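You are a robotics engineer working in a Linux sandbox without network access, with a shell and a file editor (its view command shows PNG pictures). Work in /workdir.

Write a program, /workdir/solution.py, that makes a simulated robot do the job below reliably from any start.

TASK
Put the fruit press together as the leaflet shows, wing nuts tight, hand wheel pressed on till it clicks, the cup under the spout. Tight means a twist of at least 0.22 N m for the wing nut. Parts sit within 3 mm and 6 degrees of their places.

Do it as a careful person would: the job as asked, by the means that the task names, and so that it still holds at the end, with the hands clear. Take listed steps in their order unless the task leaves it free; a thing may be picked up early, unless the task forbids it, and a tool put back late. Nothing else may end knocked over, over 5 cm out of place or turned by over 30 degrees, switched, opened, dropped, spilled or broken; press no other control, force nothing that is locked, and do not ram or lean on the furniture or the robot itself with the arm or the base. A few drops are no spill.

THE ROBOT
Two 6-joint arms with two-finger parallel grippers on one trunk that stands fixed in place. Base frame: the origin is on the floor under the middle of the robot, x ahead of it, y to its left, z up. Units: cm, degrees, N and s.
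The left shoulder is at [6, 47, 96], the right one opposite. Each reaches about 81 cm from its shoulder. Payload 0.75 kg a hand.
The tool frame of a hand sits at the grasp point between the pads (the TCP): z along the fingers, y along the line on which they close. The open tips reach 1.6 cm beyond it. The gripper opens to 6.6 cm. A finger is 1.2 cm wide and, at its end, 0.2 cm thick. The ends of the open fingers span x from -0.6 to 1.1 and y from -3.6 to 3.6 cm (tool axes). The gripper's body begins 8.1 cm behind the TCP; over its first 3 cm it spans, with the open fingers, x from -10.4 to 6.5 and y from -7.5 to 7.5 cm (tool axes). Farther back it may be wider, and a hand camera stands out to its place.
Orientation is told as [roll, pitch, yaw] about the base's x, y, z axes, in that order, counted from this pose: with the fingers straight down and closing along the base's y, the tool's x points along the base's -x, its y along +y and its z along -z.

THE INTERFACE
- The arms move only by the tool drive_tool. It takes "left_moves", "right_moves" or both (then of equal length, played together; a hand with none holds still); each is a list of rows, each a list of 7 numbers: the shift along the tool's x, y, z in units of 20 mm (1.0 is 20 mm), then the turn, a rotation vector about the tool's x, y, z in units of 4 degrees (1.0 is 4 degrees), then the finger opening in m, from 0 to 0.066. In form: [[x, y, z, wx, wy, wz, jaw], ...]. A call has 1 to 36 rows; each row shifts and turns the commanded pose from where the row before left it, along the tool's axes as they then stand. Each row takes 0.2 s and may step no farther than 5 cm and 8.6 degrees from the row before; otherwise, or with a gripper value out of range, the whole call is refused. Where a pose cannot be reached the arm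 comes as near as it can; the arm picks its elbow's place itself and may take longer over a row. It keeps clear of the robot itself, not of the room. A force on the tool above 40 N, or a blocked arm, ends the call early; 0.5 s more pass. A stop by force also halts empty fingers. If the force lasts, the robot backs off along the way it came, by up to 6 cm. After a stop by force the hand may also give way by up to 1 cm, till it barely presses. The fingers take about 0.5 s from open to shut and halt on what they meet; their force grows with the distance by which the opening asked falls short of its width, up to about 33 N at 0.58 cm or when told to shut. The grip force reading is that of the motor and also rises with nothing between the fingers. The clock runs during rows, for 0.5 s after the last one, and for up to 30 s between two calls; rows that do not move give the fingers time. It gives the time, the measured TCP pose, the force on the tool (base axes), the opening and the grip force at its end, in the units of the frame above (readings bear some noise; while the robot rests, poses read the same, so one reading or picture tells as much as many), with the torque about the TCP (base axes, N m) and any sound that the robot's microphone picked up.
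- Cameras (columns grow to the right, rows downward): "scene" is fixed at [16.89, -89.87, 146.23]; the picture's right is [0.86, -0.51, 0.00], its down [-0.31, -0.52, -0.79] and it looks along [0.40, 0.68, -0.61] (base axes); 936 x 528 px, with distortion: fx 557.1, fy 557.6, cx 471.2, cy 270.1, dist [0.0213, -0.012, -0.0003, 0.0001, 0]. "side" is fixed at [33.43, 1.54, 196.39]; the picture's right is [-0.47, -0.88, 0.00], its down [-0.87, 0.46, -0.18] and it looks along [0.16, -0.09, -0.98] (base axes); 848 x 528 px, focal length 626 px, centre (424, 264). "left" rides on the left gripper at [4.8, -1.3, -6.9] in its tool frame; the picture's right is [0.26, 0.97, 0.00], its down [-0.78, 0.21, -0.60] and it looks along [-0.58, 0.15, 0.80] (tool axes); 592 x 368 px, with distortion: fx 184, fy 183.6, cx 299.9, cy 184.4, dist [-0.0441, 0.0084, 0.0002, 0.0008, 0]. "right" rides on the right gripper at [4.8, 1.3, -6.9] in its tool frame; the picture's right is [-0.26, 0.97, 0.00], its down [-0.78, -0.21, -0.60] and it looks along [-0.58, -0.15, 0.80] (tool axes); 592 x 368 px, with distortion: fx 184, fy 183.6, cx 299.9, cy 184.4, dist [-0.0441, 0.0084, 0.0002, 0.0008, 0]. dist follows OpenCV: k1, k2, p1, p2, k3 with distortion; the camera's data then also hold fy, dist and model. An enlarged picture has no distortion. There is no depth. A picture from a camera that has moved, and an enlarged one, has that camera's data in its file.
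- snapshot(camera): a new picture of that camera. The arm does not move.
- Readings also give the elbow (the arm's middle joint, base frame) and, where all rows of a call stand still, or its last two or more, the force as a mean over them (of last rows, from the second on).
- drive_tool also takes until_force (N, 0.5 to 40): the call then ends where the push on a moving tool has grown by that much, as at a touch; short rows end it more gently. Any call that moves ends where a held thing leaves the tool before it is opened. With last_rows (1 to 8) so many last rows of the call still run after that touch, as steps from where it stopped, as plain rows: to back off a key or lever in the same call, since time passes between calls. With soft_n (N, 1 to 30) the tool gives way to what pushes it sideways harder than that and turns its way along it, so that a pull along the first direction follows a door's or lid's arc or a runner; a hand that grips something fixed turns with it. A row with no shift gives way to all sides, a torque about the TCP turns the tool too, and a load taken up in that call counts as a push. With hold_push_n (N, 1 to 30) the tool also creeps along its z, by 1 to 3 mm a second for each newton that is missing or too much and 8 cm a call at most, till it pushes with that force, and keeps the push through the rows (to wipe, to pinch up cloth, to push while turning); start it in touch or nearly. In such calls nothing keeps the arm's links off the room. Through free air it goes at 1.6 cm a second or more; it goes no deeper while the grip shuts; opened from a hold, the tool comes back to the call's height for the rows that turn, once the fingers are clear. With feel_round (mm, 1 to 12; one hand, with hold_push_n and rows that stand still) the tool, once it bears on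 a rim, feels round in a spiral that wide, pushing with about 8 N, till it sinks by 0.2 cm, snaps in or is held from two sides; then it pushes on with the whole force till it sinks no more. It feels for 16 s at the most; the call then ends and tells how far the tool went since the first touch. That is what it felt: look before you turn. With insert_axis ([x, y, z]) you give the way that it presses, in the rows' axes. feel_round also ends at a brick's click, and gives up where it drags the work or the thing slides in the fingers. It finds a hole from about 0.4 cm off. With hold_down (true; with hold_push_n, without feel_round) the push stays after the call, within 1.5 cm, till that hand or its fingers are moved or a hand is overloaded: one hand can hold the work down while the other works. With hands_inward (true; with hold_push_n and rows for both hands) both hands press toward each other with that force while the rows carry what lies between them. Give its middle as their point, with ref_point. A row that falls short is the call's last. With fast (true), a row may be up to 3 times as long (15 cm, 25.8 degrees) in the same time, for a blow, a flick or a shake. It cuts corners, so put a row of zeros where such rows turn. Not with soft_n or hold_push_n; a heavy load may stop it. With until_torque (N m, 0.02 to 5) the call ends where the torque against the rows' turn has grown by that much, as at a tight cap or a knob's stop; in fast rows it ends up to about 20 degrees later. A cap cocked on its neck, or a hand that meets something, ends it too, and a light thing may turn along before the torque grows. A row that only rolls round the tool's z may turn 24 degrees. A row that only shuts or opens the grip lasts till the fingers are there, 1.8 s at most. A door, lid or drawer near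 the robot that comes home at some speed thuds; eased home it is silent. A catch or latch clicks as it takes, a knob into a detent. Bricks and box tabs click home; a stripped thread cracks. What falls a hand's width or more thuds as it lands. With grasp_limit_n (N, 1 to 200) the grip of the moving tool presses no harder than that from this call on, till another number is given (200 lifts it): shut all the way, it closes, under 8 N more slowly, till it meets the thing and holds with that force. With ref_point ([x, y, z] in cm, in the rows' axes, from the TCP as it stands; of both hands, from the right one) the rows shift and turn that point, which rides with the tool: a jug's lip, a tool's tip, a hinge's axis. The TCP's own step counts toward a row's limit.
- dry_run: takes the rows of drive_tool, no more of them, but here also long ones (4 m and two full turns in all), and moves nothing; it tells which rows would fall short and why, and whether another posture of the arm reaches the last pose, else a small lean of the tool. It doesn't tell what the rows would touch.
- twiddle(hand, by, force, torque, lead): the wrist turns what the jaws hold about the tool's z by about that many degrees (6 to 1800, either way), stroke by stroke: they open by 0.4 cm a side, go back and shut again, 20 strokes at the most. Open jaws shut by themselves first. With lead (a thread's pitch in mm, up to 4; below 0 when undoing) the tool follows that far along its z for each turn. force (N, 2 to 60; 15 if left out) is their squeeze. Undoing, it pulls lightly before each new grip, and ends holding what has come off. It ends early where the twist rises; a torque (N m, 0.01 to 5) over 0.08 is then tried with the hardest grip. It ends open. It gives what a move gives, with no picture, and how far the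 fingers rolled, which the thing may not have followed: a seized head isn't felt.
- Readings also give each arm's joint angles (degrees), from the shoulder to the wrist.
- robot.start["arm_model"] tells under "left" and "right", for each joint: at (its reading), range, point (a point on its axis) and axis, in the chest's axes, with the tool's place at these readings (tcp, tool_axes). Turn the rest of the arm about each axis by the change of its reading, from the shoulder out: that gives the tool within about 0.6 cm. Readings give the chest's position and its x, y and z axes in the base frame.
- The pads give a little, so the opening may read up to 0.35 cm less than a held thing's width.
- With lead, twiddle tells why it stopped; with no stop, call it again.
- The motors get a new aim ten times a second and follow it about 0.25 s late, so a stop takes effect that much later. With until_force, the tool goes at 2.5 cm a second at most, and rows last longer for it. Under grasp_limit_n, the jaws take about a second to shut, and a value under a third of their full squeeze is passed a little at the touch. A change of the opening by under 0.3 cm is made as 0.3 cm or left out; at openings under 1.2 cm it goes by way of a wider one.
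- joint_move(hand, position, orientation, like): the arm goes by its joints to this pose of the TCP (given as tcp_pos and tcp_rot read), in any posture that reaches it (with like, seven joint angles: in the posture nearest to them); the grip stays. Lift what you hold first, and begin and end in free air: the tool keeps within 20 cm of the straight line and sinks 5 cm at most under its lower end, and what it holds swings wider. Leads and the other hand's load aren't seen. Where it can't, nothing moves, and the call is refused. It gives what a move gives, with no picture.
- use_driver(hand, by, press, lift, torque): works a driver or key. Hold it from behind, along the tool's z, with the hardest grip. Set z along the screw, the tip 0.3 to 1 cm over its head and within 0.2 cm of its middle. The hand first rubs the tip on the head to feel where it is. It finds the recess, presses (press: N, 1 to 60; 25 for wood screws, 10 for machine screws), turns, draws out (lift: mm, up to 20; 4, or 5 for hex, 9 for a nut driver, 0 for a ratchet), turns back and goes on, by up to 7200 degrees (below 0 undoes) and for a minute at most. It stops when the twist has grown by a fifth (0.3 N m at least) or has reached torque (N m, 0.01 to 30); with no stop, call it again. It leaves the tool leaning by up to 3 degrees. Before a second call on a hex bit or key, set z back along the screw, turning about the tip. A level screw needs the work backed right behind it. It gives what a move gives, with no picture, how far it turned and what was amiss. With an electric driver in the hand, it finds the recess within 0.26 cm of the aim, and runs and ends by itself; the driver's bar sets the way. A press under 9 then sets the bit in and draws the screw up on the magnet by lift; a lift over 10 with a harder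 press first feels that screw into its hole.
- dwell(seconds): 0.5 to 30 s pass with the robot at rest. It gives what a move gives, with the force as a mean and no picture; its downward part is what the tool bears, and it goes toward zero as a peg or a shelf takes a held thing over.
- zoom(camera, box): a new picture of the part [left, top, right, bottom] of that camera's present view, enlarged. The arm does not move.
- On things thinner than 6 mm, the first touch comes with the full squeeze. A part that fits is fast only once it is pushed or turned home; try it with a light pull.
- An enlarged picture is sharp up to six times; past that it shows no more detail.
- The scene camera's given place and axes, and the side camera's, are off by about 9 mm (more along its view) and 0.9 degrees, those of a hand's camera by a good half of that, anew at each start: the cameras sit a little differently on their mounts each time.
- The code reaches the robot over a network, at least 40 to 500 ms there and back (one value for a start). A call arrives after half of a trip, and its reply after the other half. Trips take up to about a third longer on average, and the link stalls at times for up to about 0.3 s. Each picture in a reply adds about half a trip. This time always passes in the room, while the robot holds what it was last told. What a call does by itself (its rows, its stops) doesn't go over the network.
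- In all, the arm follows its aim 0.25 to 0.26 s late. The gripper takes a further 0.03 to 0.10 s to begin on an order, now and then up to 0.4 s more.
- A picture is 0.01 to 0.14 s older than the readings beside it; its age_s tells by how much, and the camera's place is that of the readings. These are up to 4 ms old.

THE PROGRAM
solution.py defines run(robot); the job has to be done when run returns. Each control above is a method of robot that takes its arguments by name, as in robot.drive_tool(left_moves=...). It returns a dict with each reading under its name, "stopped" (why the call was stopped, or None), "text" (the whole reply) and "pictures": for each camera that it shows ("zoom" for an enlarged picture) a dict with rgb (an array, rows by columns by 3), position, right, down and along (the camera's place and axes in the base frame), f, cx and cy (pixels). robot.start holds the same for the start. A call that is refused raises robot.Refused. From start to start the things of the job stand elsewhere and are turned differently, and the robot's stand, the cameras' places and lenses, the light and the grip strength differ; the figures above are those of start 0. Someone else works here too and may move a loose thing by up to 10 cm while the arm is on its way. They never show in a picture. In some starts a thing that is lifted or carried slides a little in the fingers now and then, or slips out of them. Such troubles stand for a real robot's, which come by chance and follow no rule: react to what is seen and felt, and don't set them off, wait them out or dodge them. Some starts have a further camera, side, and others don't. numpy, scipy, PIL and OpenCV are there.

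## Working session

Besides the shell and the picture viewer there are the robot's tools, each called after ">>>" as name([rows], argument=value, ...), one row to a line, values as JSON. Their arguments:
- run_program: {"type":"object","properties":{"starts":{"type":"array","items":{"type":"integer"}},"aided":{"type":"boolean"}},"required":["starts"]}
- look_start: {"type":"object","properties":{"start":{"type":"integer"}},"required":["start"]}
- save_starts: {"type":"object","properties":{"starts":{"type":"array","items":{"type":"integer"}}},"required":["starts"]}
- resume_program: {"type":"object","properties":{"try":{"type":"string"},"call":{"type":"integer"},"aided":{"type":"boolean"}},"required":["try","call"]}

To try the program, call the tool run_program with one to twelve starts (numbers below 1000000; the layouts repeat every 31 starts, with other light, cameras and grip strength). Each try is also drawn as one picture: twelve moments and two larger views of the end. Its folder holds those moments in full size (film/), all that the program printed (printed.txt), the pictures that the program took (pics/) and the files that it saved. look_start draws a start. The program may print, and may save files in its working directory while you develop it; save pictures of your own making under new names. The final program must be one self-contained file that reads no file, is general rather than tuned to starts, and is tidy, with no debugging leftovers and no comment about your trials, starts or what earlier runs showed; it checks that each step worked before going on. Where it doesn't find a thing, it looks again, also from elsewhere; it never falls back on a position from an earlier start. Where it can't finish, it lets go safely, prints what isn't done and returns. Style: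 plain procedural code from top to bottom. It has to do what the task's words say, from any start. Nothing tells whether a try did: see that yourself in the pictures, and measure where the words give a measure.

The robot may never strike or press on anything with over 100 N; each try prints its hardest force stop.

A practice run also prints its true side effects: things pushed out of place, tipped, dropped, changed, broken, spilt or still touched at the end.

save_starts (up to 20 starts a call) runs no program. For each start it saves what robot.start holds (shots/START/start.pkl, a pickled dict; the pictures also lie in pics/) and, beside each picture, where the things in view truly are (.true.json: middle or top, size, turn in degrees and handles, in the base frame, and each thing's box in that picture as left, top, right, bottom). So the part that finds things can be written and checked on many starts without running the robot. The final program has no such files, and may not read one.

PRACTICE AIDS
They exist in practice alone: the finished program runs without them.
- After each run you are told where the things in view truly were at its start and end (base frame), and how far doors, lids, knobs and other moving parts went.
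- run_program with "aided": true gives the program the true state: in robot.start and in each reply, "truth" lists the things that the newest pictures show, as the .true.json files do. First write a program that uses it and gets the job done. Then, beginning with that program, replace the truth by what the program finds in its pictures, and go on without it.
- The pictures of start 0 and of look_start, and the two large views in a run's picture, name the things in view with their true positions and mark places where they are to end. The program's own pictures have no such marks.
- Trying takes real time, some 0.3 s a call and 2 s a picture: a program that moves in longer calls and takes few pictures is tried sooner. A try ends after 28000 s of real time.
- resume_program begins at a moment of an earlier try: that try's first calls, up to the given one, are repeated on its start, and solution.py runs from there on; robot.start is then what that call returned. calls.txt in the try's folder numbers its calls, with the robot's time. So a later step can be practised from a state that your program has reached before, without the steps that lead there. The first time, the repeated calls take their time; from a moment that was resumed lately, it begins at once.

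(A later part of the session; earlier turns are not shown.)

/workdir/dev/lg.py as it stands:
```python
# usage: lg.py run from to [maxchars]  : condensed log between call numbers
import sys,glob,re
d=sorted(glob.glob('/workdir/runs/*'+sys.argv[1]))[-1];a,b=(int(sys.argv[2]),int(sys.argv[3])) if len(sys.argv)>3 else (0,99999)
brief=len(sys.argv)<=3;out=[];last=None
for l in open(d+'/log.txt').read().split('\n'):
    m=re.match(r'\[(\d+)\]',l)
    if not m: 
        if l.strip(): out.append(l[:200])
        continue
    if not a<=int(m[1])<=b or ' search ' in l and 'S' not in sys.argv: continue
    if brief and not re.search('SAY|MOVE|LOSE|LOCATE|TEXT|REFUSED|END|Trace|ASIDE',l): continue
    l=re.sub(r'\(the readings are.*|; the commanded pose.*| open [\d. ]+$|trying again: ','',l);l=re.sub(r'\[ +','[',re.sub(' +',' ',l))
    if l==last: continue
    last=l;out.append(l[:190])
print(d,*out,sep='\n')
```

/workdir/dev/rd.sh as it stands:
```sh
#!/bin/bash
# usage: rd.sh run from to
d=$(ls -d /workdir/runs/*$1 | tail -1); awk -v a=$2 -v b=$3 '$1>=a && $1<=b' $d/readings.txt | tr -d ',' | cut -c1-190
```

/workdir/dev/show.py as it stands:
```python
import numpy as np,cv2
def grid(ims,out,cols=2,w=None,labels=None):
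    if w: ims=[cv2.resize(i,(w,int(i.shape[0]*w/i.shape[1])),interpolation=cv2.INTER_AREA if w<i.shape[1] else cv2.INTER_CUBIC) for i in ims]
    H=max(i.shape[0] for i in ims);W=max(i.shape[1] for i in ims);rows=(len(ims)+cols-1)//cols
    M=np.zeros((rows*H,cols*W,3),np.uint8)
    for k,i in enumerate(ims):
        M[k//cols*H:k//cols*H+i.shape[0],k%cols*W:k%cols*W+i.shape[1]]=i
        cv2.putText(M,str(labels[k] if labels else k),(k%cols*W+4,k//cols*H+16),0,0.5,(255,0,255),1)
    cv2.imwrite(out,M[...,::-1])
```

```bash
cd /workdir/dev; for s in 143 174 136 124 138; do python lg.py 052_start$s | cut -c1-130; done
```

```text
/workdir/runs/052_start143
[53] MOVE strainer left 50^ cost 9.4 [44.2 35.82] direct idx 28
[91] MOVE stave left 66w cost 15.1 [56.78 39.27] direct idx 13
[106] LOSE stave [56.51 38.82 74.72]
[106] SAY the fingers missed the stave
[114] LOCATE stave True [56.6 39.18 74.75]
[114] MOVE stave left 66w cost 15.3 [56.76 34.07] direct idx 12
[128] LOSE stave [56.41 33.97 74.76]
[128] SAY the fingers missed the stave
[135] LOCATE stave True [56.42 34.12 74.75]
[135] MOVE stave left 66w cost 15.5 [56.75 28.87] direct idx 12
[149] LOSE stave [56.39 28.92 74.73]
[149] SAY the fingers missed the stave
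[156] LOCATE stave True [56.4 28.95 74.76]
[156] MOVE stave left 66w cost 17.4 [56.74 23.67] direct idx 15
[170] LOSE stave [56.45 23.74 74.78]
[170] SAY the fingers missed the stave
[177] LOCATE stave True [56.43 23.73 74.77]
[177] MOVE stave left 66w cost 17.4 [56.59 39.18] direct idx 15
[191] LOSE stave [56.26 38.93 74.76]
[191] SAY the fingers missed the stave
[199] LOCATE stave True [56.36 39.2 74.77]
[199] MOVE stave left 66w cost 17.3 [56.43 34.11] direct idx 15
[213] LOSE stave [56.34 34.04 74.76]
[213] SAY the fingers missed the stave
[220] LOCATE stave True [56.35 34.12 74.77]
[220] MOVE stave left 66w cost 17.3 [56.35 34.12] direct idx 15
[234] LOSE stave [56.45 34.05 74.77]
[234] SAY the fingers missed the stave
[234] SAY giving up: the stave could not be put in its place; not done: the staves, the hoop, the left sleeve, the right sleeve, t
[235] END real 1112 cpu 154
/workdir/runs/052_start174
[56] MOVE cup left 24w cost 6.1 [50.02 5.34] relay [72.06 44. ] idx 0
[82] MOVE strainer left 58^ cost 7.7 [44.33 35.58] direct idx 28
[122] SAY no arm can bring the stave to its place
[124] SAY no arm can bring the stave to its place
[126] SAY no arm can bring the stave to its place
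[128] SAY no arm can bring the stave to its place
[130] SAY no arm can bring the stave to its place
[132] SAY no arm can bring the stave to its place
[134] SAY no arm can bring the stave to its place
[134] SAY giving up: the stave could not be put in its place; not done: the staves, the hoop, the left sleeve, the right sleeve, t
[136] END real 1023 cpu 209
/workdir/runs/052_start136
[49] MOVE sleeve right 33 cost 17.9 [61.66 -11.43] relay [69.66 -36. ] idx 1
[57] TEXT drive_tool stopped in row 9 (right hand): the force on the tool passed its limit at 40 N 
[57] SAY the arm met something on its way
[59] MOVE sleeve right 33 cost 17.9 [61.66 -11.43] relay [69.66 -36. ] idx 1
[69] TEXT drive_tool stopped in row 9 (right hand): the force on the tool passed its limit at 40 N 
[69] SAY the arm met something on its way
[71] MOVE sleeve right 33 cost 17.9 [61.66 -11.43] relay [69.66 -36. ] idx 1
[83] SAY the fingers did not get round the sleeve
[85] MOVE sleeve right 33 cost 17.9 [61.66 -11.43] relay [69.66 -36. ] idx 1
[87] TEXT drive_tool stopped in row 4 (right hand): the force on the tool passed its limit at 47 N 
[87] SAY the arm met something on its way
[89] MOVE sleeve right 33 cost 17.9 [61.66 -11.43] relay [69.66 -36. ] idx 1
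[91] TEXT drive_tool stopped in row 4 (right hand): the force on the tool passed its limit at 47 N 
[91] SAY the arm met something on its way
[93] MOVE sleeve right 33 cost 17.9 [61.66 -11.43] relay [69.66 -36. ] idx 1
[103] TEXT drive_tool stopped in row 8 (right hand): the force on the tool passed its limit at 42 N 
[103] SAY the arm met something on its way
[105] MOVE sleeve right 33 cost 17.9 [61.66 -11.43] relay [69.66 -36. ] idx 1
[115] TEXT drive_tool stopped in row 9 (right hand): the force on the tool passed its limit at 44 N 
[115] SAY the arm met something on its way
[115] SAY giving up: the strainer could not be put in its place; not done: the strainer, the staves, the hoop, the left sleeve, th
[118] END real 1673 cpu 692
/workdir/runs/052_start124
[56] MOVE strainer left 12 cost 5.5 [41.04 35.87] relay [40.72 -4. ] idx 25
[84] MOVE strainer right 24 cost 0.8 [40.77 -4.03] direct idx 1
[121] MOVE stave right 66w cost 3.4 [56.38 -50.45] direct idx 1
[163] MOVE stave right 82w cost 3.4 [56.35 -45.25] direct idx 1
[202] MOVE stave right 74w cost 10.8 [56.32 -40.05] direct idx 13
[265] MOVE stave right 24 cost 9.1 [56.29 -34.85] direct idx 10
[304] MOVE stave right 50^ cost 3.0 [56.26 -29.65] direct idx 1
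[354] MOVE stave left 12w cost 7.4 [60.31 29.63] relay [48.51 4. ] idx 1
[382] MOVE stave right 33 cost 2.5 [48.58 4.02] direct idx 2
[430] MOVE stave left 90w cost 7.5 [54.5 9.66] direct idx 5
[468] MOVE stave left 12w cost 6.5 [58.86 24.64] relay [48.5 4. ] idx 1
[498] MOVE stave right 33 cost 1.6 [48.59 3.92] direct idx 0
[534] MOVE stave left 82w cost 8.1 [55.95 14.65] direct idx 4
[574] MOVE stave left 12w cost 8.5 [57.41 19.65] relay [42.51 -2. ] idx 1
[602] MOVE stave right 12 cost 3.5 [42.41 -1.93] direct idx 5
[637] MOVE hoop right 40 cost 6.7 [77.06 -40.23] direct idx 15
[676] MOVE sleeve right 50 cost 2.2 [38.97 -10.87] direct idx 3
[679] TEXT drive_tool None right hand out of reach, approached as far as the arm can: row 20 (row 20: the arm can't take that pose
[679] SAY the arm met something on its way
[681] MOVE sleeve right 50 cost 2.2 [38.97 -10.87] direct idx 3
[719] MOVE sleeve left 12 cost 5.8 [46.55 27.13] relay [48.52 2. ] idx 26
[748] MOVE sleeve right 24 cost 1.2 [48.35 1.95] direct idx 2
[783] MOVE yoke left 90 cost 6.2 [71.93 25.22] direct idx 1
[824] MOVE nut left 90w cost 3.9 [43.24 18.24] direct idx 6
[881] TEXT drive_tool stopped in row 5 (left hand): the force on the tool passed its limit at 50 N 
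[891] TEXT drive_tool stopped in row 5 (left hand): the held thing left the tool
[928] TEXT drive_tool stopped in row 6 (left hand): the force on the tool passed its limit at 45 N 
[954] TEXT drive_tool stopped in row 3 (left hand): the force on the tool passed its limit at 40 N 
[959] TEXT drive_tool stopped in row 3 (left hand): the force on the tool passed its limit at 40 N 
[963] TEXT drive_tool stopped in row 5 (left hand): the force on the tool passed its limit at 40 N 
[968] TEXT drive_tool stopped in row 3 (left hand): the force on the tool passed its limit at 40 N 
[980] TEXT drive_tool stopped in row 3 (left hand): the force on the tool passed its limit at 40 N 
[985] TEXT drive_tool stopped in row 3 (left hand): the force on the tool passed its limit at 40 N 
[990] TEXT drive_tool stopped in row 4 (left hand): the held thing left the tool
[1002] TEXT drive_tool stopped in row 5 (left hand): the force on the tool passed its limit at 40 N 
[1013] TEXT drive_tool stopped in row 5 (left hand): the force on the tool passed its limit at 58 N 
[1038] TEXT drive_tool stopped in row 5 (left hand): the force on the tool passed its limit at 44 N 
[1042] TEXT drive_tool stopped in row 6 (left hand): the held thing left the tool
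[1056] TEXT drive_tool stopped in row 5 (left hand): the held thing left the tool
[1098] TEXT drive_tool stopped in row 4 (left hand): the held thing left the tool
[1102] TEXT drive_tool stopped in row 5 (left hand): the held thing left the tool
[1128] TEXT drive_tool stopped in row 5 (left hand): the force on the tool passed its limit at 40 N 
[1176] LOCATE nut False [60.24 -17.73 74. ]
[1176] SAY no nut was found
[1206] LOCATE nut True [68.93 -17.49 74.84]
[1206] SAY no arm can bring the nut to its place
[1208] SAY no arm can bring the nut to its place
[1210] SAY no arm can bring the nut to its place
[1212] SAY no arm can bring the nut to its place
[1214] SAY no arm can bring the nut to its place
[1216] SAY no arm can bring the nut to its place
[1216] SAY giving up: the nut could not be put in its place; not done: the right wing nut, the hand wheel, the cup
[1217] END real 4374 cpu 305
/workdir/runs/052_start138
[45] MOVE nut right 54w^ cost 18.1 [59.59 -16.34] relay [33.32 -3.55] idx 0
[74] MOVE strainer left 50 cost 6.1 [31.1 30.33] direct idx 28
[113] MOVE stave right 24w cost 2.2 [46.76 -53.28] direct idx 1
[153] MOVE stave right 33^ cost 3.3 [46.23 -48.11] direct idx 2
[188] MOVE stave right 12^ cost 1.9 [45.7 -42.94] direct idx 0
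[227] MOVE stave right 12 cost 2.9 [45.17 -37.77] direct idx 0
[266] MOVE stave right 42 cost 1.9 [42.67 12.57] direct idx 1
[304] MOVE stave right 0 cost 2.0 [44.64 -32.59] direct idx 3
[340] MOVE stave right 74 cost 3.9 [44.05 17.58] direct idx 1
[342] TEXT drive_tool None right hand out of reach, approached as far as the arm can: row 23 (row 23: the arm can't take that pose
[342] SAY the arm met something on its way
[344] MOVE stave right 74 cost 4.0 [44.17 17.55] direct idx 1
[396] MOVE stave left 58^ cost 3.2 [48.17 32.63] direct idx 0
[437] MOVE stave left 90w cost 7.3 [46.8 27.61] direct idx 1
[475] MOVE stave left 42 cost 8.3 [45.42 22.6 ] direct idx 6
[526] MOVE hoop right 0 cost 4.4 [66.92 -38.97] direct idx 9
[533] LOSE hoop [66.92 -38.98 74.01]
[533] SAY the hoop is not where it was
[539] LOCATE hoop True [61.29 -38.02 74. ]
[539] MOVE hoop right 0 cost 4.3 [61.29 -38.02] direct idx 9
[575] MOVE sleeve right 50 cost 2.2 [40. -26.] direct idx 2
[610] MOVE sleeve right 12 cost 0.9 [38.38 -18.9 ] direct idx 3
[646] MOVE yoke left 90 cost 2.3 [61.31 14.93] direct idx 1
[688] MOVE nut left 90w cost 4.0 [38.02 44.05] direct idx 4
[693] SAY the nut has shifted
[695] MOVE nut left 80w cost 4.9 [37.95 44.11] direct idx 5
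[699] SAY the nut has shifted
[701] MOVE nut left 90w cost 4.1 [37.95 44.14] direct idx 4
[883] MOVE nut right 90w^ cost 4.4 [33.47 -3.4 ] direct idx 16
[993] TEXT drive_tool stopped in row 4 (right hand): the held thing left the tool
[1028] TEXT drive_tool stopped in row 5 (right hand): the held thing left the tool
[1073] MOVE wheel right 42 cost 1.3 [33.5 -37.62] direct idx 3
[1126] TEXT drive_tool None heard: snap
[1137] MOVE cup right 24w cost 1.8 [37.55 3.75] direct idx 0
[1184] END real 4278 cpu 285
```

```bash
cd /workdir/dev; grep -h "out of reach" ../runs/052*/log.txt | cut -c1-260; cat jq.py; for a in "138 340 346" "124 676 683" "141 317 324" "141 395 403" "141 741 747"; do set -- $a; python jq.py 052_start$1 $2 $3 | cut -c1-200; echo; done; cat src/c_kinematics.py
```

```text
[679] TEXT drive_tool None right hand out of reach, approached as far as the arm can: row 20 (row 20: the arm can't take that pose from this posture; short by 0.8 cm and 3.0 degrees)
[342] TEXT drive_tool None right hand out of reach, approached as far as the arm can: row 23 (row 23: the arm can't take that pose from this posture; short by 1.4 cm and 4.0 degrees)
[566] TEXT drive_tool None right hand out of reach, approached as far as the arm can: row 8 (row 8: the arm can't take that pose from this posture; short by 1.5 cm and 4.0 degrees)
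[320] TEXT drive_tool None left hand out of reach, approached as far as the arm can: row 14 (row 14: the arm can't take that pose from this posture; short by 1.6 cm and 5.0 degrees)
[399] TEXT drive_tool None left hand out of reach, approached as far as the arm can: row 17 (row 17: the arm can't take that pose from this posture; short by 1.5 cm and 4.0 degrees)
[743] TEXT drive_tool None right hand out of reach, approached as far as the arm can: row 25 (row 25: the arm can't take that pose from this posture; short by 1.8 cm and 5.0 degrees)
[694] TEXT drive_tool None right hand out of reach, approached as far as the arm can: row 1 (row 1: the arm is stretched; short by 2.1 cm and 4.0 degrees)
[777] TEXT drive_tool None right hand out of reach, approached as far as the arm can: row 19 (row 19: the arm can't take that pose from this posture; short by 1.6 cm and 5.0 degrees)
# usage: jq.py run from to : joint angles of logged readings
from rv import *
import re
r=load_rec(recs(sys.argv[1])[0],False);d=sorted(glob.glob('/workdir/runs/*'+sys.argv[1]))[-1];last={}
for l in open(d+'/readings.txt'):
    n=int(l.split()[0]);h=l.split()[3];v=[eval(x) for x in re.findall(r'\[[^\]]*\]',l)[:4]];arm=world.arms[h=='l']
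    T=pose(turns(2,v[1][2])@turns(1,v[1][1])@turns(0,v[1][0])@FINGERS_DOWN,v[0]);q=last[h]=backward(arm,T,last.get(h,NEUTRAL))
    if int(sys.argv[2])<=n<=int(sys.argv[3]): builtins.print(n,l.split()[2][:20],h,q.round(1),v[2],'STOP'*('stopped' in l))
341 set_jaws<grasp<carry r [37.4 45.  45.7 -2.  92.2 35.7] [2.2, 2.2, 0.2] 
342 sweep<travel<near<gr r [ 51.5  40.7  63.8 -68.7   1.   67.4] [2.5, 5.4, -5.7] 
345 set_jaws<grasp<carry r [ 51.5  39.4  64.  -71.4   0.9  70.5] [1.4, 0.8, -2.6] 
346 swing_to<travel<near r [ 51.5  39.4  63.9 -69.6   1.   68.8] [0.1, 0.3, 0.0] 

677 set_jaws<grasp<carry r [ 38.9  31.9  78.7 -35.6  44.3  60.5] [4.9, 4.5, 0.6] 
678 glide<travel<near<gr r [ 38.9  31.   78.7 -34.4  45.8  59.8] [-0.6, -0.5, -3.1] 
679 sweep<travel<near<gr r [ 53.4   5.6 107.3 -46.1  -0.2  62. ] [2.5, 4.5, -1.1] 
682 set_jaws<grasp<carry r [ 53.4   4.5 107.3 -98.5   0.2 114.5] [0.9, 1.3, -0.5] 
683 swing_to<travel<near r [  53.4    4.5  107.3 -122.8    0.2  138.5] [0.8, 0.5, -1.0] 

318 sweep<travel<park<ca r [ -0.4 -40.4 110.   -0.2  69.8  -0.7] [2.1, -0.5, 3.0] 
319 set_jaws<grasp<carry l [-14.9  45.6  52.5 -30.7  55.8  -1.4] [-9.7, 3.4, -0.5] 
320 sweep<travel<near<gr l [-26.   29.6  81.8 -74.4   1.3  48.3] [6.4, -2.8, -4.2] 
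323 set_jaws<grasp<carry l [-26.1  28.2  82.  -68.5   1.   43. ] [2.0, -1.1, -2.2] 
324 swing_to<travel<near l [-26.   28.1  82.  -70.2   1.1  44.8] [1.5, -0.8, -1.1] 

396 sweep<travel<park<ca r [ -0.2 -40.2 109.6  -0.1  70.8  -0.2] [1.8, 0.1, 2.5] 
397 set_jaws<grasp<carry l [-35.2  48.3  55.1 -23.4  35.4  35.1] [4.2, -4.1, -0.6] 
398 glide<travel<near<gr l [-36.2  48.7  53.5 -21.3  37.1  33.1] [-8.7, 6.3, -0.4] 
399 sweep<travel<near<gr l [-17.9  11.6 101.2 -95.5   1.2  89.7] [5.9, -1.2, -1.8] 
402 set_jaws<grasp<carry l [-17.8  10.5 101.4 -97.1   1.1  91.4] [2.8, -2.3, -1.4] 
403 swing_to<travel<near l [-17.8  10.5 101.3 -96.5   1.1  90.6] [1.1, 0.0, -0.7] 

742 set_jaws<grasp<carry r [ 28.8  29.7  98.5 -38.9  79.6 -46.3] [-2.3, -1.0, -0.7] 
743 sweep<travel<near<gr r [  2.6 -15.3 146.8  82.2  -1.2 -89.4] [3.9, 1.1, 1.2] 
746 set_jaws<grasp<carry r [  2.2 -16.3 147.   75.2  -0.7 -82.4] [1.4, 1.8, -0.2] 
747 swing_to<travel<near r [  2.1 -16.3 147.   77.9  -0.8 -85.1] [0.0, -0.9, -0.9] 



# ---------------------------------------------------------------- arm kinematics

UPPER_ARM, FOREARM, HAND, BEND, STRETCHED = 30.585, 29.98, 19.96, 11.25, 60.2
LOWEST = np.array([-172.0, -100, 28.0, -170, -100, -170])
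HIGHEST = np.array([172.0, 68.8, 170, 170, 121, 170])
LEEWAY = np.array([1.0, 1, 3, 3, 3, 3])
END_STOPS = np.array([-173.0, -101, 20, -173, -103, -173]), np.array([173.0, 69.8, 173, 173, 124, 173])
LEAP = 4.0
STIFFNESS = np.array([43, 265, 227, 10.4, 37, 10.4])
FINGERS_DOWN = np.diag([-1.0, 1, -1])


def links(arm, q):
    """Poses of the upper arm (at the shoulder), the forearm (at the elbow) and the tool."""
    swing = turns(2, q[..., 0])
    upper = swing @ turns(1, q[..., 1] + BEND)
    elbow = arm.shoulder + upper[..., 2] * UPPER_ARM
    fore = swing @ turns(1, q[..., 1] + q[..., 2]) @ turns(2, q[..., 3])
    tool = fore @ turns(1, q[..., 4]) @ turns(2, q[..., 5])
    tcp = elbow + fore[..., 2] * FOREARM + tool[..., 2] * HAND
    return pose(upper, arm.shoulder), pose(fore, elbow), pose(tool, tcp)


def forward(arm, q):
    return links(arm, q)[2]


def backward(arm, T, near):
    """The joint angles for tool poses T, with the wrist bent the way that lies nearest to the angles near."""
    w = T[..., :3, 3] - T[..., :3, 2] * HAND - arm.shoulder
    d = np.clip(norm(w), 1.0, STRETCHED)
    swing = np.degrees(np.arctan2(w[..., 1], w[..., 0]))
    drop = np.degrees(np.arccos(unit(w)[..., 2]))
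    a = np.degrees(np.arccos(np.clip((UPPER_ARM ** 2 + d * d - FOREARM ** 2) / (2 * UPPER_ARM * d), -1, 1)))
    b = np.degrees(np.arccos(np.clip((FOREARM ** 2 + d * d - UPPER_ARM ** 2) / (2 * FOREARM * d), -1, 1)))
    W = np.swapaxes(turns(2, swing) @ turns(1, drop + b), -1, -2) @ T[..., :3, :3]
    both = [np.stack([swing, drop - a - BEND, a + b + BEND,
                      np.degrees(np.arctan2(s * W[..., 1, 2], s * W[..., 0, 2])),
                      s * np.degrees(np.arccos(np.clip(W[..., 2, 2], -1, 1))),
                      np.degrees(np.arctan2(s * W[..., 2, 1], -s * W[..., 2, 0]))], -1) for s in (1, -1)]
    return np.where((norm(both[0] - near) <= norm(both[1] - near))[..., None], *both)


def excess(arm, q):
    """By how many leeways true postures lie beyond the joints' working range."""
    q = q - world.x[arm.error]
    return np.maximum(np.max(np.maximum(LOWEST - q, q - HIGHEST) / LEEWAY, -1), 0)


def jacobian(arm, q):
    """How the tool is nudged by one degree of each joint."""
    upper, fore, tool = links(arm, q)
    wrist = tool[:3, 3] - tool[:3, 2] * HAND
    axes = np.array([Z, upper[:3, 1], upper[:3, 1], fore[:3, 2], fore[:3, 1], tool[:3, 2]])
    pivots = np.array([arm.shoulder, arm.shoulder, fore[:3, 3], wrist, wrist, wrist])
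    return np.hstack([np.radians(np.cross(axes, tool[:3, 3] - pivots)), axes]).T


def read_joints(arm, reply):
    """The motors' angles; the tool's reading has more digits and sharpens them."""
    q = np.array(reply[arm.name + '_joint angles'])[[0, 1, 3, 4, 5, 6]] * arm.mirror
    roll, pitch, yaw = reply[arm.name + '_tcp_rot']
    T = pose(turns(2, yaw) @ turns(1, pitch) @ turns(0, roll) @ FINGERS_DOWN, reply[arm.name + '_tcp_pos'])
    weight = np.array([6, 6, 6, 1, 1, 1])
    J = jacobian(arm, q) * weight[:, None]
    return q + np.linalg.solve(J.T @ J + np.eye(6), J.T @ (weight * gap(forward(arm, q), T)))
```

```bash
cd /workdir/dev; grep -h "set_jaws<grasp" ../runs/052_start143/readings.txt | tr -d ',' | cut -c1-150 | tail -21; ./rd.sh 052_start162 100 108; cat t_far.py; cat t_why.py | head -40
```

```text
92 198.7 set_jaws<grasp<carry<install<fill_pockets l [61.5 2.66 86.33] [8.0 50.3 162.0] F [-0.5 1.1 -0.6] [-0.07 -0.07 -0.03] 3.98 
103 224.3 set_jaws<grasp<carry<install<fill_pockets l [55.04 39.25 84.16] [-0.4 -66.0 1.4] F [-0.6 0.4 0.2] [-0.04 0.11 0.01] 0.0 
104 225.8 set_jaws<grasp<carry<install<fill_pockets l [55.01 39.38 84.2] [-0.8 -66.0 2.3] F [0.4 1.3 0.0] [-0.06 0.1 0.01] 4.01 
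115 243.2 set_jaws<grasp<carry<install<fill_pockets l [50.96 39.76 86.06] [-0.9 -66.1 3.4] F [0.5 0.7 -1.2] [-0.04 0.09 -0.03] 4.28 
125 260.4 set_jaws<grasp<carry<install<fill_pockets l [54.8 33.8 84.01] [-1.3 -64.8 3.3] F [0.6 0.8 0.7] [0.06 0.09 -0.11] 0.0 
126 261.9 set_jaws<grasp<carry<install<fill_pockets l [54.87 33.83 84.16] [-1.2 -65.3 3.4] F [-0.8 0.3 1.1] [0.02 0.12 -0.07] 4.25 
136 278.6 set_jaws<grasp<carry<install<fill_pockets l [50.86 34.21 86.12] [-1.0 -65.6 3.5] F [0.3 -0.2 -0.9] [0.01 -0.05 0.0] 4.25 
146 295.0 set_jaws<grasp<carry<install<fill_pockets l [54.65 28.58 83.62] [-0.4 -64.4 2.7] F [0.9 -0.2 0.4] [0.09 0.08 -0.06] 0.0 
147 296.3 set_jaws<grasp<carry<install<fill_pockets l [54.64 28.65 83.64] [-0.5 -64.5 3.1] F [-0.9 0.3 0.1] [0.03 0.09 -0.13] 4.18 
157 313.3 set_jaws<grasp<carry<install<fill_pockets l [50.74 28.97 85.6] [-2.0 -64.9 5.5] F [1.4 -1.1 0.0] [0.04 0.09 -0.02] 4.18 
167 329.8 set_jaws<grasp<carry<install<fill_pockets l [54.83 23.47 84.01] [-1.3 -65.5 3.7] F [0.6 -0.2 -1.2] [-0.02 0.05 -0.13] 0.0 
168 331.2 set_jaws<grasp<carry<install<fill_pockets l [54.87 23.37 84.08] [-1.3 -65.6 3.4] F [1.2 -1.1 0.1] [0.02 0.06 0.02] 4.01 
178 348.0 set_jaws<grasp<carry<install<fill_pockets l [50.89 23.64 85.92] [-1.8 -65.8 4.3] F [0.9 -0.8 0.1] [0.02 0.07 0.0] 4.01 
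188 366.2 set_jaws<grasp<carry<install<fill_pockets l [56.1 38.73 84.37] [-1.0 -57.7 2.2] F [0.6 0.0 -0.3] [-0.01 0.02 -0.05] 0.0 
189 367.7 set_jaws<grasp<carry<install<fill_pockets l [56.12 38.77 84.4] [-0.7 -57.8 2.0] F [-0.5 0.0 -0.3] [0.03 0.0 0.0] 4.01 
200 384.9 set_jaws<grasp<carry<install<fill_pockets l [52.52 39.02 87.02] [0.2 -59.2 1.0] F [-0.6 0.7 0.1] [0.06 0.08 -0.02] 4.01 
210 401.3 set_jaws<grasp<carry<install<fill_pockets l [54.89 33.95 84.14] [-0.9 -64.9 3.6] F [0.1 -0.1 -0.7] [-0.01 0.06 0.02] 0.0 
211 402.7 set_jaws<grasp<carry<install<fill_pockets l [54.85 34.11 84.1] [-1.0 -64.7 4.2] F [-1.6 -0.1 -0.3] [-0.03 -0.04 0.07] 4.01 
221 419.2 set_jaws<grasp<carry<install<fill_pockets l [50.98 34.18 86.04] [-1.6 -64.9 5.5] F [-1.2 0.7 0.4] [0.06 0.05 -0.07] 4.01 
231 435.5 set_jaws<grasp<carry<install<fill_pockets l [54.96 33.87 84.18] [-0.7 -65.0 3.8] F [0.1 -1.3 0.9] [0.02 0.1 0.0] 0.0 
232 436.9 set_jaws<grasp<carry<install<fill_pockets l [55.02 33.99 84.28] [-1.1 -65.4 4.5] F [-0.2 0.5 0.1] [-0.06 0.09 -0.05] 4.01 
100 198.4 run_up<settle<grasp<carry<install l [56.97 50.32 84.68] [-6.0 -71.4 -19.3] F [-4.5 -0.9 2.3] [0.02 -0.07 -0.11] 4.08 
102 200.2 glide<grasp<carry<install<fill_pockets l [58.57 49.53 84.16] [-6.1 -70.8 -19.0] F [-4.1 -0.9 2.3] [0.03 -0.1 -0.1] 4.08 
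103 202.7 run_up<settle<grasp<carry<install l [59.43 49.26 83.92] [-5.8 -70.7 -19.3] F [-3.7 -0.7 3.0] [0.01 -0.09 -0.09] 4.08 
104 203.9 set_jaws<grasp<carry<install<fill_pockets l [59.47 49.25 83.93] [-6.1 -70.7 -18.9] F [2.4 1.0 -0.8] [-0.04 -0.02 -0.07] 2.74 
105 206.2 draw_out<carry<install<fill_pockets<run l [59.25 49.15 86.87] [-6.0 -70.4 -19.2] F [4.9 2.1 -4.2] [-0.02 -0.11 0.04] 2.69 
107 207.9 glide<travel<near<deliver<carry<install l [59.0 49.09 87.5] [-6.1 -70.4 -19.1] F [4.2 1.5 -5.0] [0.0 -0.07 -0.02] 2.65 
108 214.2 sweep<travel<near<deliver<carry<install l [69.21 6.38 92.95] [3.7 -75.4 -15.7] F [1.4 -0.2 1.0] [0.02 0.02 0.07] 0.88 
from t_why import *
for s in map(int,sys.argv[1:]):
    prepare(s);st=Record(kind=STAVE)
    print(s,pocket_order())
    for k in (0,9,1,8):
        for nb in ((),((k+1)%10,),((k-1)%10,),((k+1)%10,(k-1)%10)):
            m=best_move(st,[pocket_seat(k,nb)])
            print(' ',k,nb,'-' if m is NO_WAY else f'{m.arm.name} {gname(m.grip)} gc{m.grip.cost:.1f} {m.cost:.1f} q{m.put.q.round(0)} askew{m.put.spot.costs[m.put.index]:.1f} w{m.grip.width}')
import os;os.environ['QUICK']='1'
from mock import *
from builtins import print
def lay(): print([(t.kind.name[:3],*place(t)[:2,3].round(0).astype(int).tolist(),round(heading(place(t)[:,0]))) for t in world.things if not t.seated and t.kind is not STAVE])
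def first(kind,near=None):
    T=things(kind);return T[0] if near is None else min(T,key=lambda t:norm(place(t)[:2,3]-near))
def src(t,company=()):
    for a in world.arms: why(t,resting_spot(t.kind,place(t),company),a,f'src{place(t)[:2,3]}')
def tgt(t,*w):
    for a in world.arms: why(t,t.kind.seat(*w),a,'tg')
from builtins import print
```

```bash
cd /workdir/dev; ./rd.sh 052_start136 49 83 | cut -c1-170; RAW=0 python rv.py 052_start136 49 83 3 560; tail -30 ../runs/052_start124/printed.txt; python lg.py 052_start124 40 60 | grep -v misfit | cut -c1-100 | tail -32
```

```text
50 130.9 set_jaws<grasp<carry<install<run r [32.19 -47.09 117.19] [-0.9 -38.9 0.4] F [-1.1 -1.8 -3.7] [-0.01 -0.08 0.06] 2.55 
51 135.8 sweep<travel<near<grasp<carry<install r [62.86 -10.74 86.43] [-2.1 -34.0 19.5] F [2.1 1.6 2.0] [-0.04 0.06 0.03] 2.55 
52 136.8 rest<near<grasp<carry<install r [62.77 -10.78 86.26] [-2.1 -33.7 19.4] F [-2.2 -1.0 -1.0] [-0.02 0.01 -0.02] 2.55 
53 138.8 glide<grasp<carry<install<run r [61.15 -11.13 84.42] [-2.2 -34.0 19.8] F [2.6 0.5 2.7] [-0.09 0.04 0.02] 2.55 
54 141.2 run_up<settle<grasp<carry<install r [61.2 -11.11 83.62] [-2.3 -34.1 20.0] F [1.0 1.6 2.4] [-0.08 0.04 0.03] 2.55 
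55 142.7 glide<grasp<carry<install<run r [61.31 -11.04 83.29] [-1.9 -34.6 19.7] F [-9.9 -5.7 14.8] [-0.05 0.33 0.2] 2.5 
56 145.2 run_up<settle<grasp<carry<install r [61.4 -10.85 83.26] [-1.4 -35.2 19.3] F [-15.1 -9.4 20.5] [0.04 0.44 0.23] 2.48 
57 148.0 run_up<settle<grasp<carry<install r [61.58 -10.75 83.1] [-1.7 -35.8 19.7] F [3.3 2.7 1.7] [0.07 -0.03 0.0] 2.55 stopped in row 9 (right hand): the force on the t
60 179.5 set_jaws<grasp<carry<install<run r [61.59 -10.71 83.29] [-0.9 -35.7 18.9] F [-6.9 -4.8 1.0] [0.03 -0.03 0.03] 2.55 
61 181.1 glide<travel<near<grasp<carry<install r [64.09 -10.16 84.37] [0.0 -35.2 18.0] F [-11.3 -7.2 -0.4] [0.08 -0.01 -0.04] 2.55 
62 182.0 swing_to<travel<near<grasp<carry<install r [64.16 -10.05 84.46] [0.2 -35.3 17.8] F [6.2 4.9 -0.5] [-0.1 0.06 -0.03] 2.55 
63 183.2 sweep<travel<near<grasp<carry<install r [62.78 -10.94 86.22] [-2.5 -33.5 19.7] F [8.9 5.4 -2.1] [0.08 -0.05 -0.04] 2.55 
64 184.2 rest<near<grasp<carry<install r [62.73 -10.93 86.19] [-2.4 -33.4 19.7] F [1.4 1.5 -0.6] [0.0 -0.06 -0.02] 2.55 
65 186.2 glide<grasp<carry<install<run r [61.28 -11.11 84.3] [-1.8 -33.9 19.5] F [0.3 1.2 1.3] [-0.03 0.03 -0.06] 2.55 
66 188.6 run_up<settle<grasp<carry<install r [61.16 -11.07 83.59] [-1.9 -34.0 19.9] F [1.5 1.0 1.0] [-0.06 0.07 0.0] 2.55 
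67 190.1 glide<grasp<carry<install<run r [61.3 -11.0 83.3] [-2.0 -34.7 19.7] F [-9.1 -4.5 14.2] [-0.02 0.37 0.2] 2.51 
68 192.5 run_up<settle<grasp<carry<install r [61.4 -10.86 83.28] [-1.8 -35.2 19.5] F [-17.2 -10.3 22.0] [0.03 0.44 0.25] 2.48 
69 194.8 run_up<settle<grasp<carry<install r [61.54 -10.75 83.36] [-1.8 -35.9 19.6] F [5.0 3.3 0.6] [-0.07 0.06 0.04] 2.55 stopped in row 9 (right hand): the force on the
72 226.3 set_jaws<grasp<carry<install<run r [61.46 -10.73 83.32] [-1.0 -35.7 19.0] F [-6.2 -4.7 1.3] [-0.03 0.04 -0.04] 2.55 
73 228.0 glide<travel<near<grasp<carry<install r [64.14 -10.24 84.04] [-0.4 -35.0 18.2] F [-10.2 -6.8 0.9] [0.06 -0.05 -0.03] 2.55 
74 228.9 swing_to<travel<near<grasp<carry<install r [64.14 -10.19 84.06] [0.0 -35.0 17.9] F [-0.9 -1.6 0.1] [0.03 -0.09 -0.04] 2.55 
75 230.1 sweep<travel<near<grasp<carry<install r [62.9 -11.01 86.29] [-2.2 -33.8 19.6] F [10.6 8.2 -1.8] [0.08 -0.04 -0.06] 2.55 
76 231.1 rest<near<grasp<carry<install r [62.94 -11.0 86.34] [-2.2 -33.9 19.6] F [2.2 2.6 -0.1] [-0.05 -0.01 -0.02] 2.55 
77 233.4 glide<grasp<carry<install<run r [61.28 -11.1 84.25] [-2.2 -34.0 19.9] F [3.0 1.0 2.1] [-0.03 0.09 0.03] 2.55 
78 235.8 run_up<settle<grasp<carry<install r [61.22 -11.11 83.69] [-1.6 -33.9 19.5] F [1.2 1.2 3.3] [0.0 0.05 -0.02] 2.55 
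79 237.2 glide<grasp<carry<install<run r [61.36 -11.0 83.32] [-2.1 -34.7 19.8] F [-9.2 -5.7 15.0] [-0.06 0.39 0.14] 2.5 
80 239.6 run_up<settle<grasp<carry<install r [61.49 -10.79 83.28] [-1.9 -35.6 20.2] F [-11.4 -5.7 21.6] [0.0 0.5 0.25] 2.47 
81 242.0 run_up<settle<grasp<carry<install r [61.52 -10.79 83.24] [-1.5 -35.5 19.5] F [-20.2 -11.3 32.8] [0.04 0.73 0.41] 2.43 
82 244.7 glide<run_back<grasp<carry<install r [61.11 -11.29 85.46] [-1.7 -33.2 18.6] F [-1.6 -0.3 -2.8] [0.06 -0.05 0.0] 2.55 
83 245.7 rest<run_back<grasp<carry<install r [60.94 -11.39 84.62] [-1.6 -32.8 18.3] F [2.8 1.4 3.1] [-0.11 0.07 0.01] 2.55 
trying again: the arm met something on its way
trying again: no nut was found
trying again: no arm can bring the nut to its place
trying again: no arm can bring the nut to its place
trying again: no arm can bring the nut to its place
trying again: no arm can bring the nut to its place
trying again: no arm can bring the nut to its place
trying again: no arm can bring the nut to its place
giving up: the nut could not be put in its place; not done: the right wing nut, the hand wheel, the cup
/workdir/runs/052_start124
[52] base [60.22 -10.05 73.99] 0 
[52] leaflet [83.11 3.87 74. ] -6 
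[52] rack [57.57 19.71 73.97] -106 
[52] stave [60.31 29.63 74.79] -106 
[52] stave [58.86 24.64 74.8 ] -106 
[52] stave [57.41 19.65 74.8 ] -106 
[52] stave [55.95 14.65 74.81] -106 
[52] stave [54.5 9.66 74.81] -106 
[52] rack [56.26 -40.02 74.03] 90 
[52] stave [56.38 -50.45 74.8 ] 90 
[52] stave [56.35 -45.25 74.8 ] 90 
[52] stave [56.32 -40.05 74.81] 90 
[52] stave [56.29 -34.85 74.82] 90 
[52] stave [56.26 -29.65 74.82] 90 
[52] yoke [72.16 25.01 74.01] 94 
[52] wheel [44.25 -51.29 74.02] 58 
[52] hoop [77.18 -40.46 73.94] 41 
[52] strainer [41.04 35.87 74.04] -95 
[52] cup [41.36 4.71 74. ] 131 
[52] nut [43.42 18.08 74.85] 81 
[52] sleeve [39.13 -11.03 74. ] 113 
[52] sleeve [46.78 26.98 74. ] -71 
[52] lost ['nut']
[52] == CHECKPOINT 1 survey real 486 cpu 82 mem 338
[56] nut pose [43.42 18.08 74.85] lean 90 roll -0 yaw 81
[56] inspect nut [-16.73 28.17 0.85] lean 90.0 
[56] MOVE strainer left 12 cost 5.5 [41.04 35.87] relay [40.72 -4. ] idx 25Traceback (most recent call last):
  File "/workdir/dev/rv.py", line 30, in <module>
    grid(ims[:12],'/workdir/pics/tmp.jpg',cols=int(sys.argv[4]) if len(sys.argv)>4 else 3,w=int(sys.argv[5]) if len(sys.argv)>5 else 500,labels=lab[:12])
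    ~~~~^^^^^^^^^^^^^^^^^^^^^^^^^^^^^^^^^^^^^^^^^^^^^^^^^^^^^^^^^^^^^^^^^^^^^^^^^^^^^^^^^^^^^^^^^^^^^^^^^^^^^^^^^^^^^^^^^^^^^^^^^^^^^^^^^^^^^^^^^^^^^^^^^
  File "/workdir/dev/show.py", line 4, in grid
    H=max(i.shape[0] for i in ims);W=max(i.shape[1] for i in ims);rows=(len(ims)+cols-1)//cols
ValueError: max() iterable argument is empty
```

View /workdir/pics/tmp.jpg

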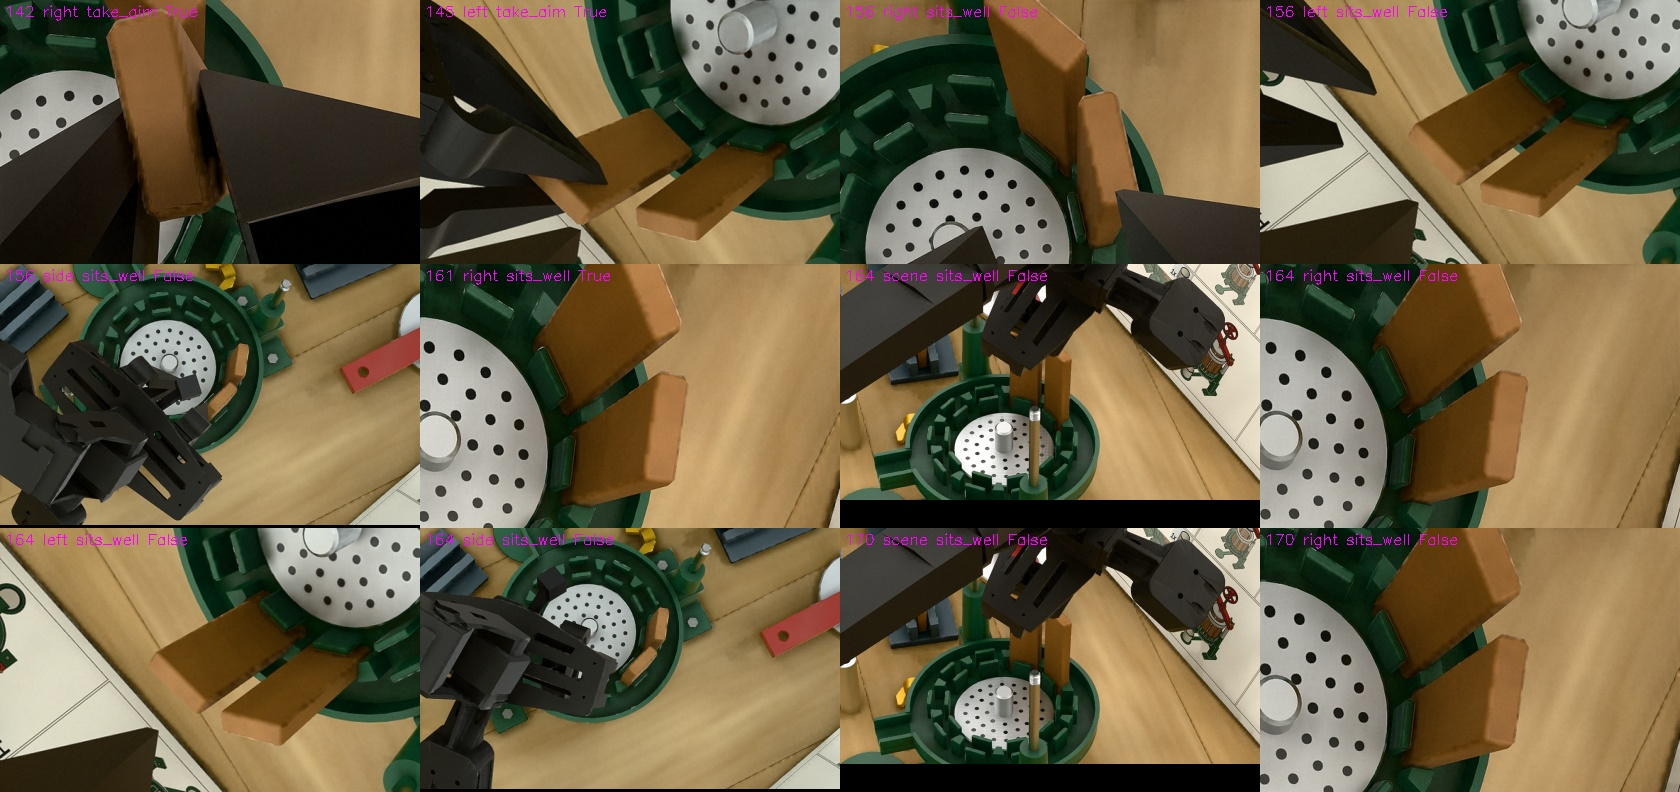

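```bash
cd /workdir/dev; python lg.py 052_start136 0 50 | grep -v misfit | cut -c1-100 | tail -14; python lg.py 052_start143 91 135 | cut -c1-120; ./rd.sh 052_start143 93 105 | cut -c1-150; python rv.py 052_start143 91 128 3 560
```

```text
[47] stave [51.37 -44.09 74.8 ] -104 
[47] stave [50.1 -49.13 74.79] -104 
[47] yoke [63. 16.91 74.02] -99 
[47] wheel [38.95 -39.22 73.99] -166 
[47] hoop [73.88 -46.89 74.02] -75 
[47] strainer [43.42 45.7 74. ] 50 
[47] cup [39.48 -25.52 74.01] 151 
[47] nut [65.61 37.73 74.83] 14 
[47] nut [40.63 -15.36 74.84] -165 
[47] sleeve [47.34 -18.89 74. ] -173 
[47] sleeve [61.66 -11.43 74. ] -127 
[47] lost []
[47] == CHECKPOINT 1 survey real 434 cpu 75 mem 339
[49] MOVE sleeve right 33 cost 17.9 [61.66 -11.43] relay [69.66 -36. ] idx 1
/workdir/runs/052_start143
[91] MOVE stave left 66w cost 15.1 [56.78 39.27] direct idx 13
[96] misfit left rack 86 q0.17 s4.1 [-0.8 -0.77 -0.83 -0.17 1.61 -0.21]
[106] LOSE stave [56.51 38.82 74.72]
[106] SAY the fingers missed the stave
[114] misfit side stave 169 q0.45 s2.3 [-0.04 0.06 0.03 0.02 0.09 -0.31]
[114] LOCATE stave True [56.6 39.18 74.75]
[114] MOVE stave left 66w cost 15.3 [56.76 34.07] direct idx 12
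[128] LOSE stave [56.41 33.97 74.76]
[128] SAY the fingers missed the stave
[135] misfit side stave 171 q0.41 s1.8 [0.05 -0.02 -0.01 -0.03 0.01 -0.65]
[135] LOCATE stave True [56.42 34.12 74.75]
[135] MOVE stave left 66w cost 15.5 [56.75 28.87] direct idx 12
93 204.2 sweep<travel<near<grasp<carry<install l [59.5 17.4 104.81] [63.1 -22.4 -112.8] F [6.7 -2.6 -1.4] [0.05 0.06 -0.02] 3.98 
94 209.1 sweep<travel<near<grasp<carry<install l [51.71 39.5 86.91] [-0.7 -65.7 1.6] F [2.4 -1.1 2.8] [0.06 0.1 0.0] 3.98 
95 210.4 rest<near<grasp<carry<install l [51.64 39.57 86.74] [-1.1 -65.3 2.2] F [-1.1 1.1 -1.8] [-0.05 -0.1 0.03] 3.98 
97 213.0 glide<grasp<carry<install<fill_pockets l [51.88 38.83 85.35] [-0.7 -65.3 0.4] F [-4.8 -0.9 2.0] [0.09 -0.07 0.01] 3.98 
98 215.6 run_up<settle<grasp<carry<install l [52.42 38.77 85.11] [-0.6 -65.4 0.1] F [-3.8 -0.4 3.2] [0.03 -0.08 0.01] 3.98 
99 218.2 run_up<settle<grasp<carry<install l [52.48 39.0 85.05] [-0.9 -65.3 1.1] F [-4.3 1.2 2.6] [-0.02 -0.08 0.06] 3.98 
101 220.4 glide<grasp<carry<install<fill_pockets l [54.15 39.17 84.42] [0.4 -65.5 0.1] F [-5.1 1.3 3.2] [-0.05 -0.01 -0.02] 3.98 
102 223.0 run_up<settle<grasp<carry<install l [54.95 39.07 84.1] [-0.1 -65.7 0.6] F [-4.0 0.9 1.6] [-0.04 -0.11 0.04] 3.98 
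103 224.3 set_jaws<grasp<carry<install<fill_pockets l [55.04 39.25 84.16] [-0.4 -66.0 1.4] F [-0.6 0.4 0.2] [-0.04 0.11 0.01] 0.0 
104 225.8 set_jaws<grasp<carry<install<fill_pockets l [55.01 39.38 84.2] [-0.8 -66.0 2.3] F [0.4 1.3 0.0] [-0.06 0.1 0.01] 4.01 
105 228.5 glide<run_back<grasp<carry<install l [50.98 39.62 86.07] [-0.4 -66.3 2.5] F [5.1 0.3 -4.7] [-0.04 -0.01 -0.04] 4.01 
```

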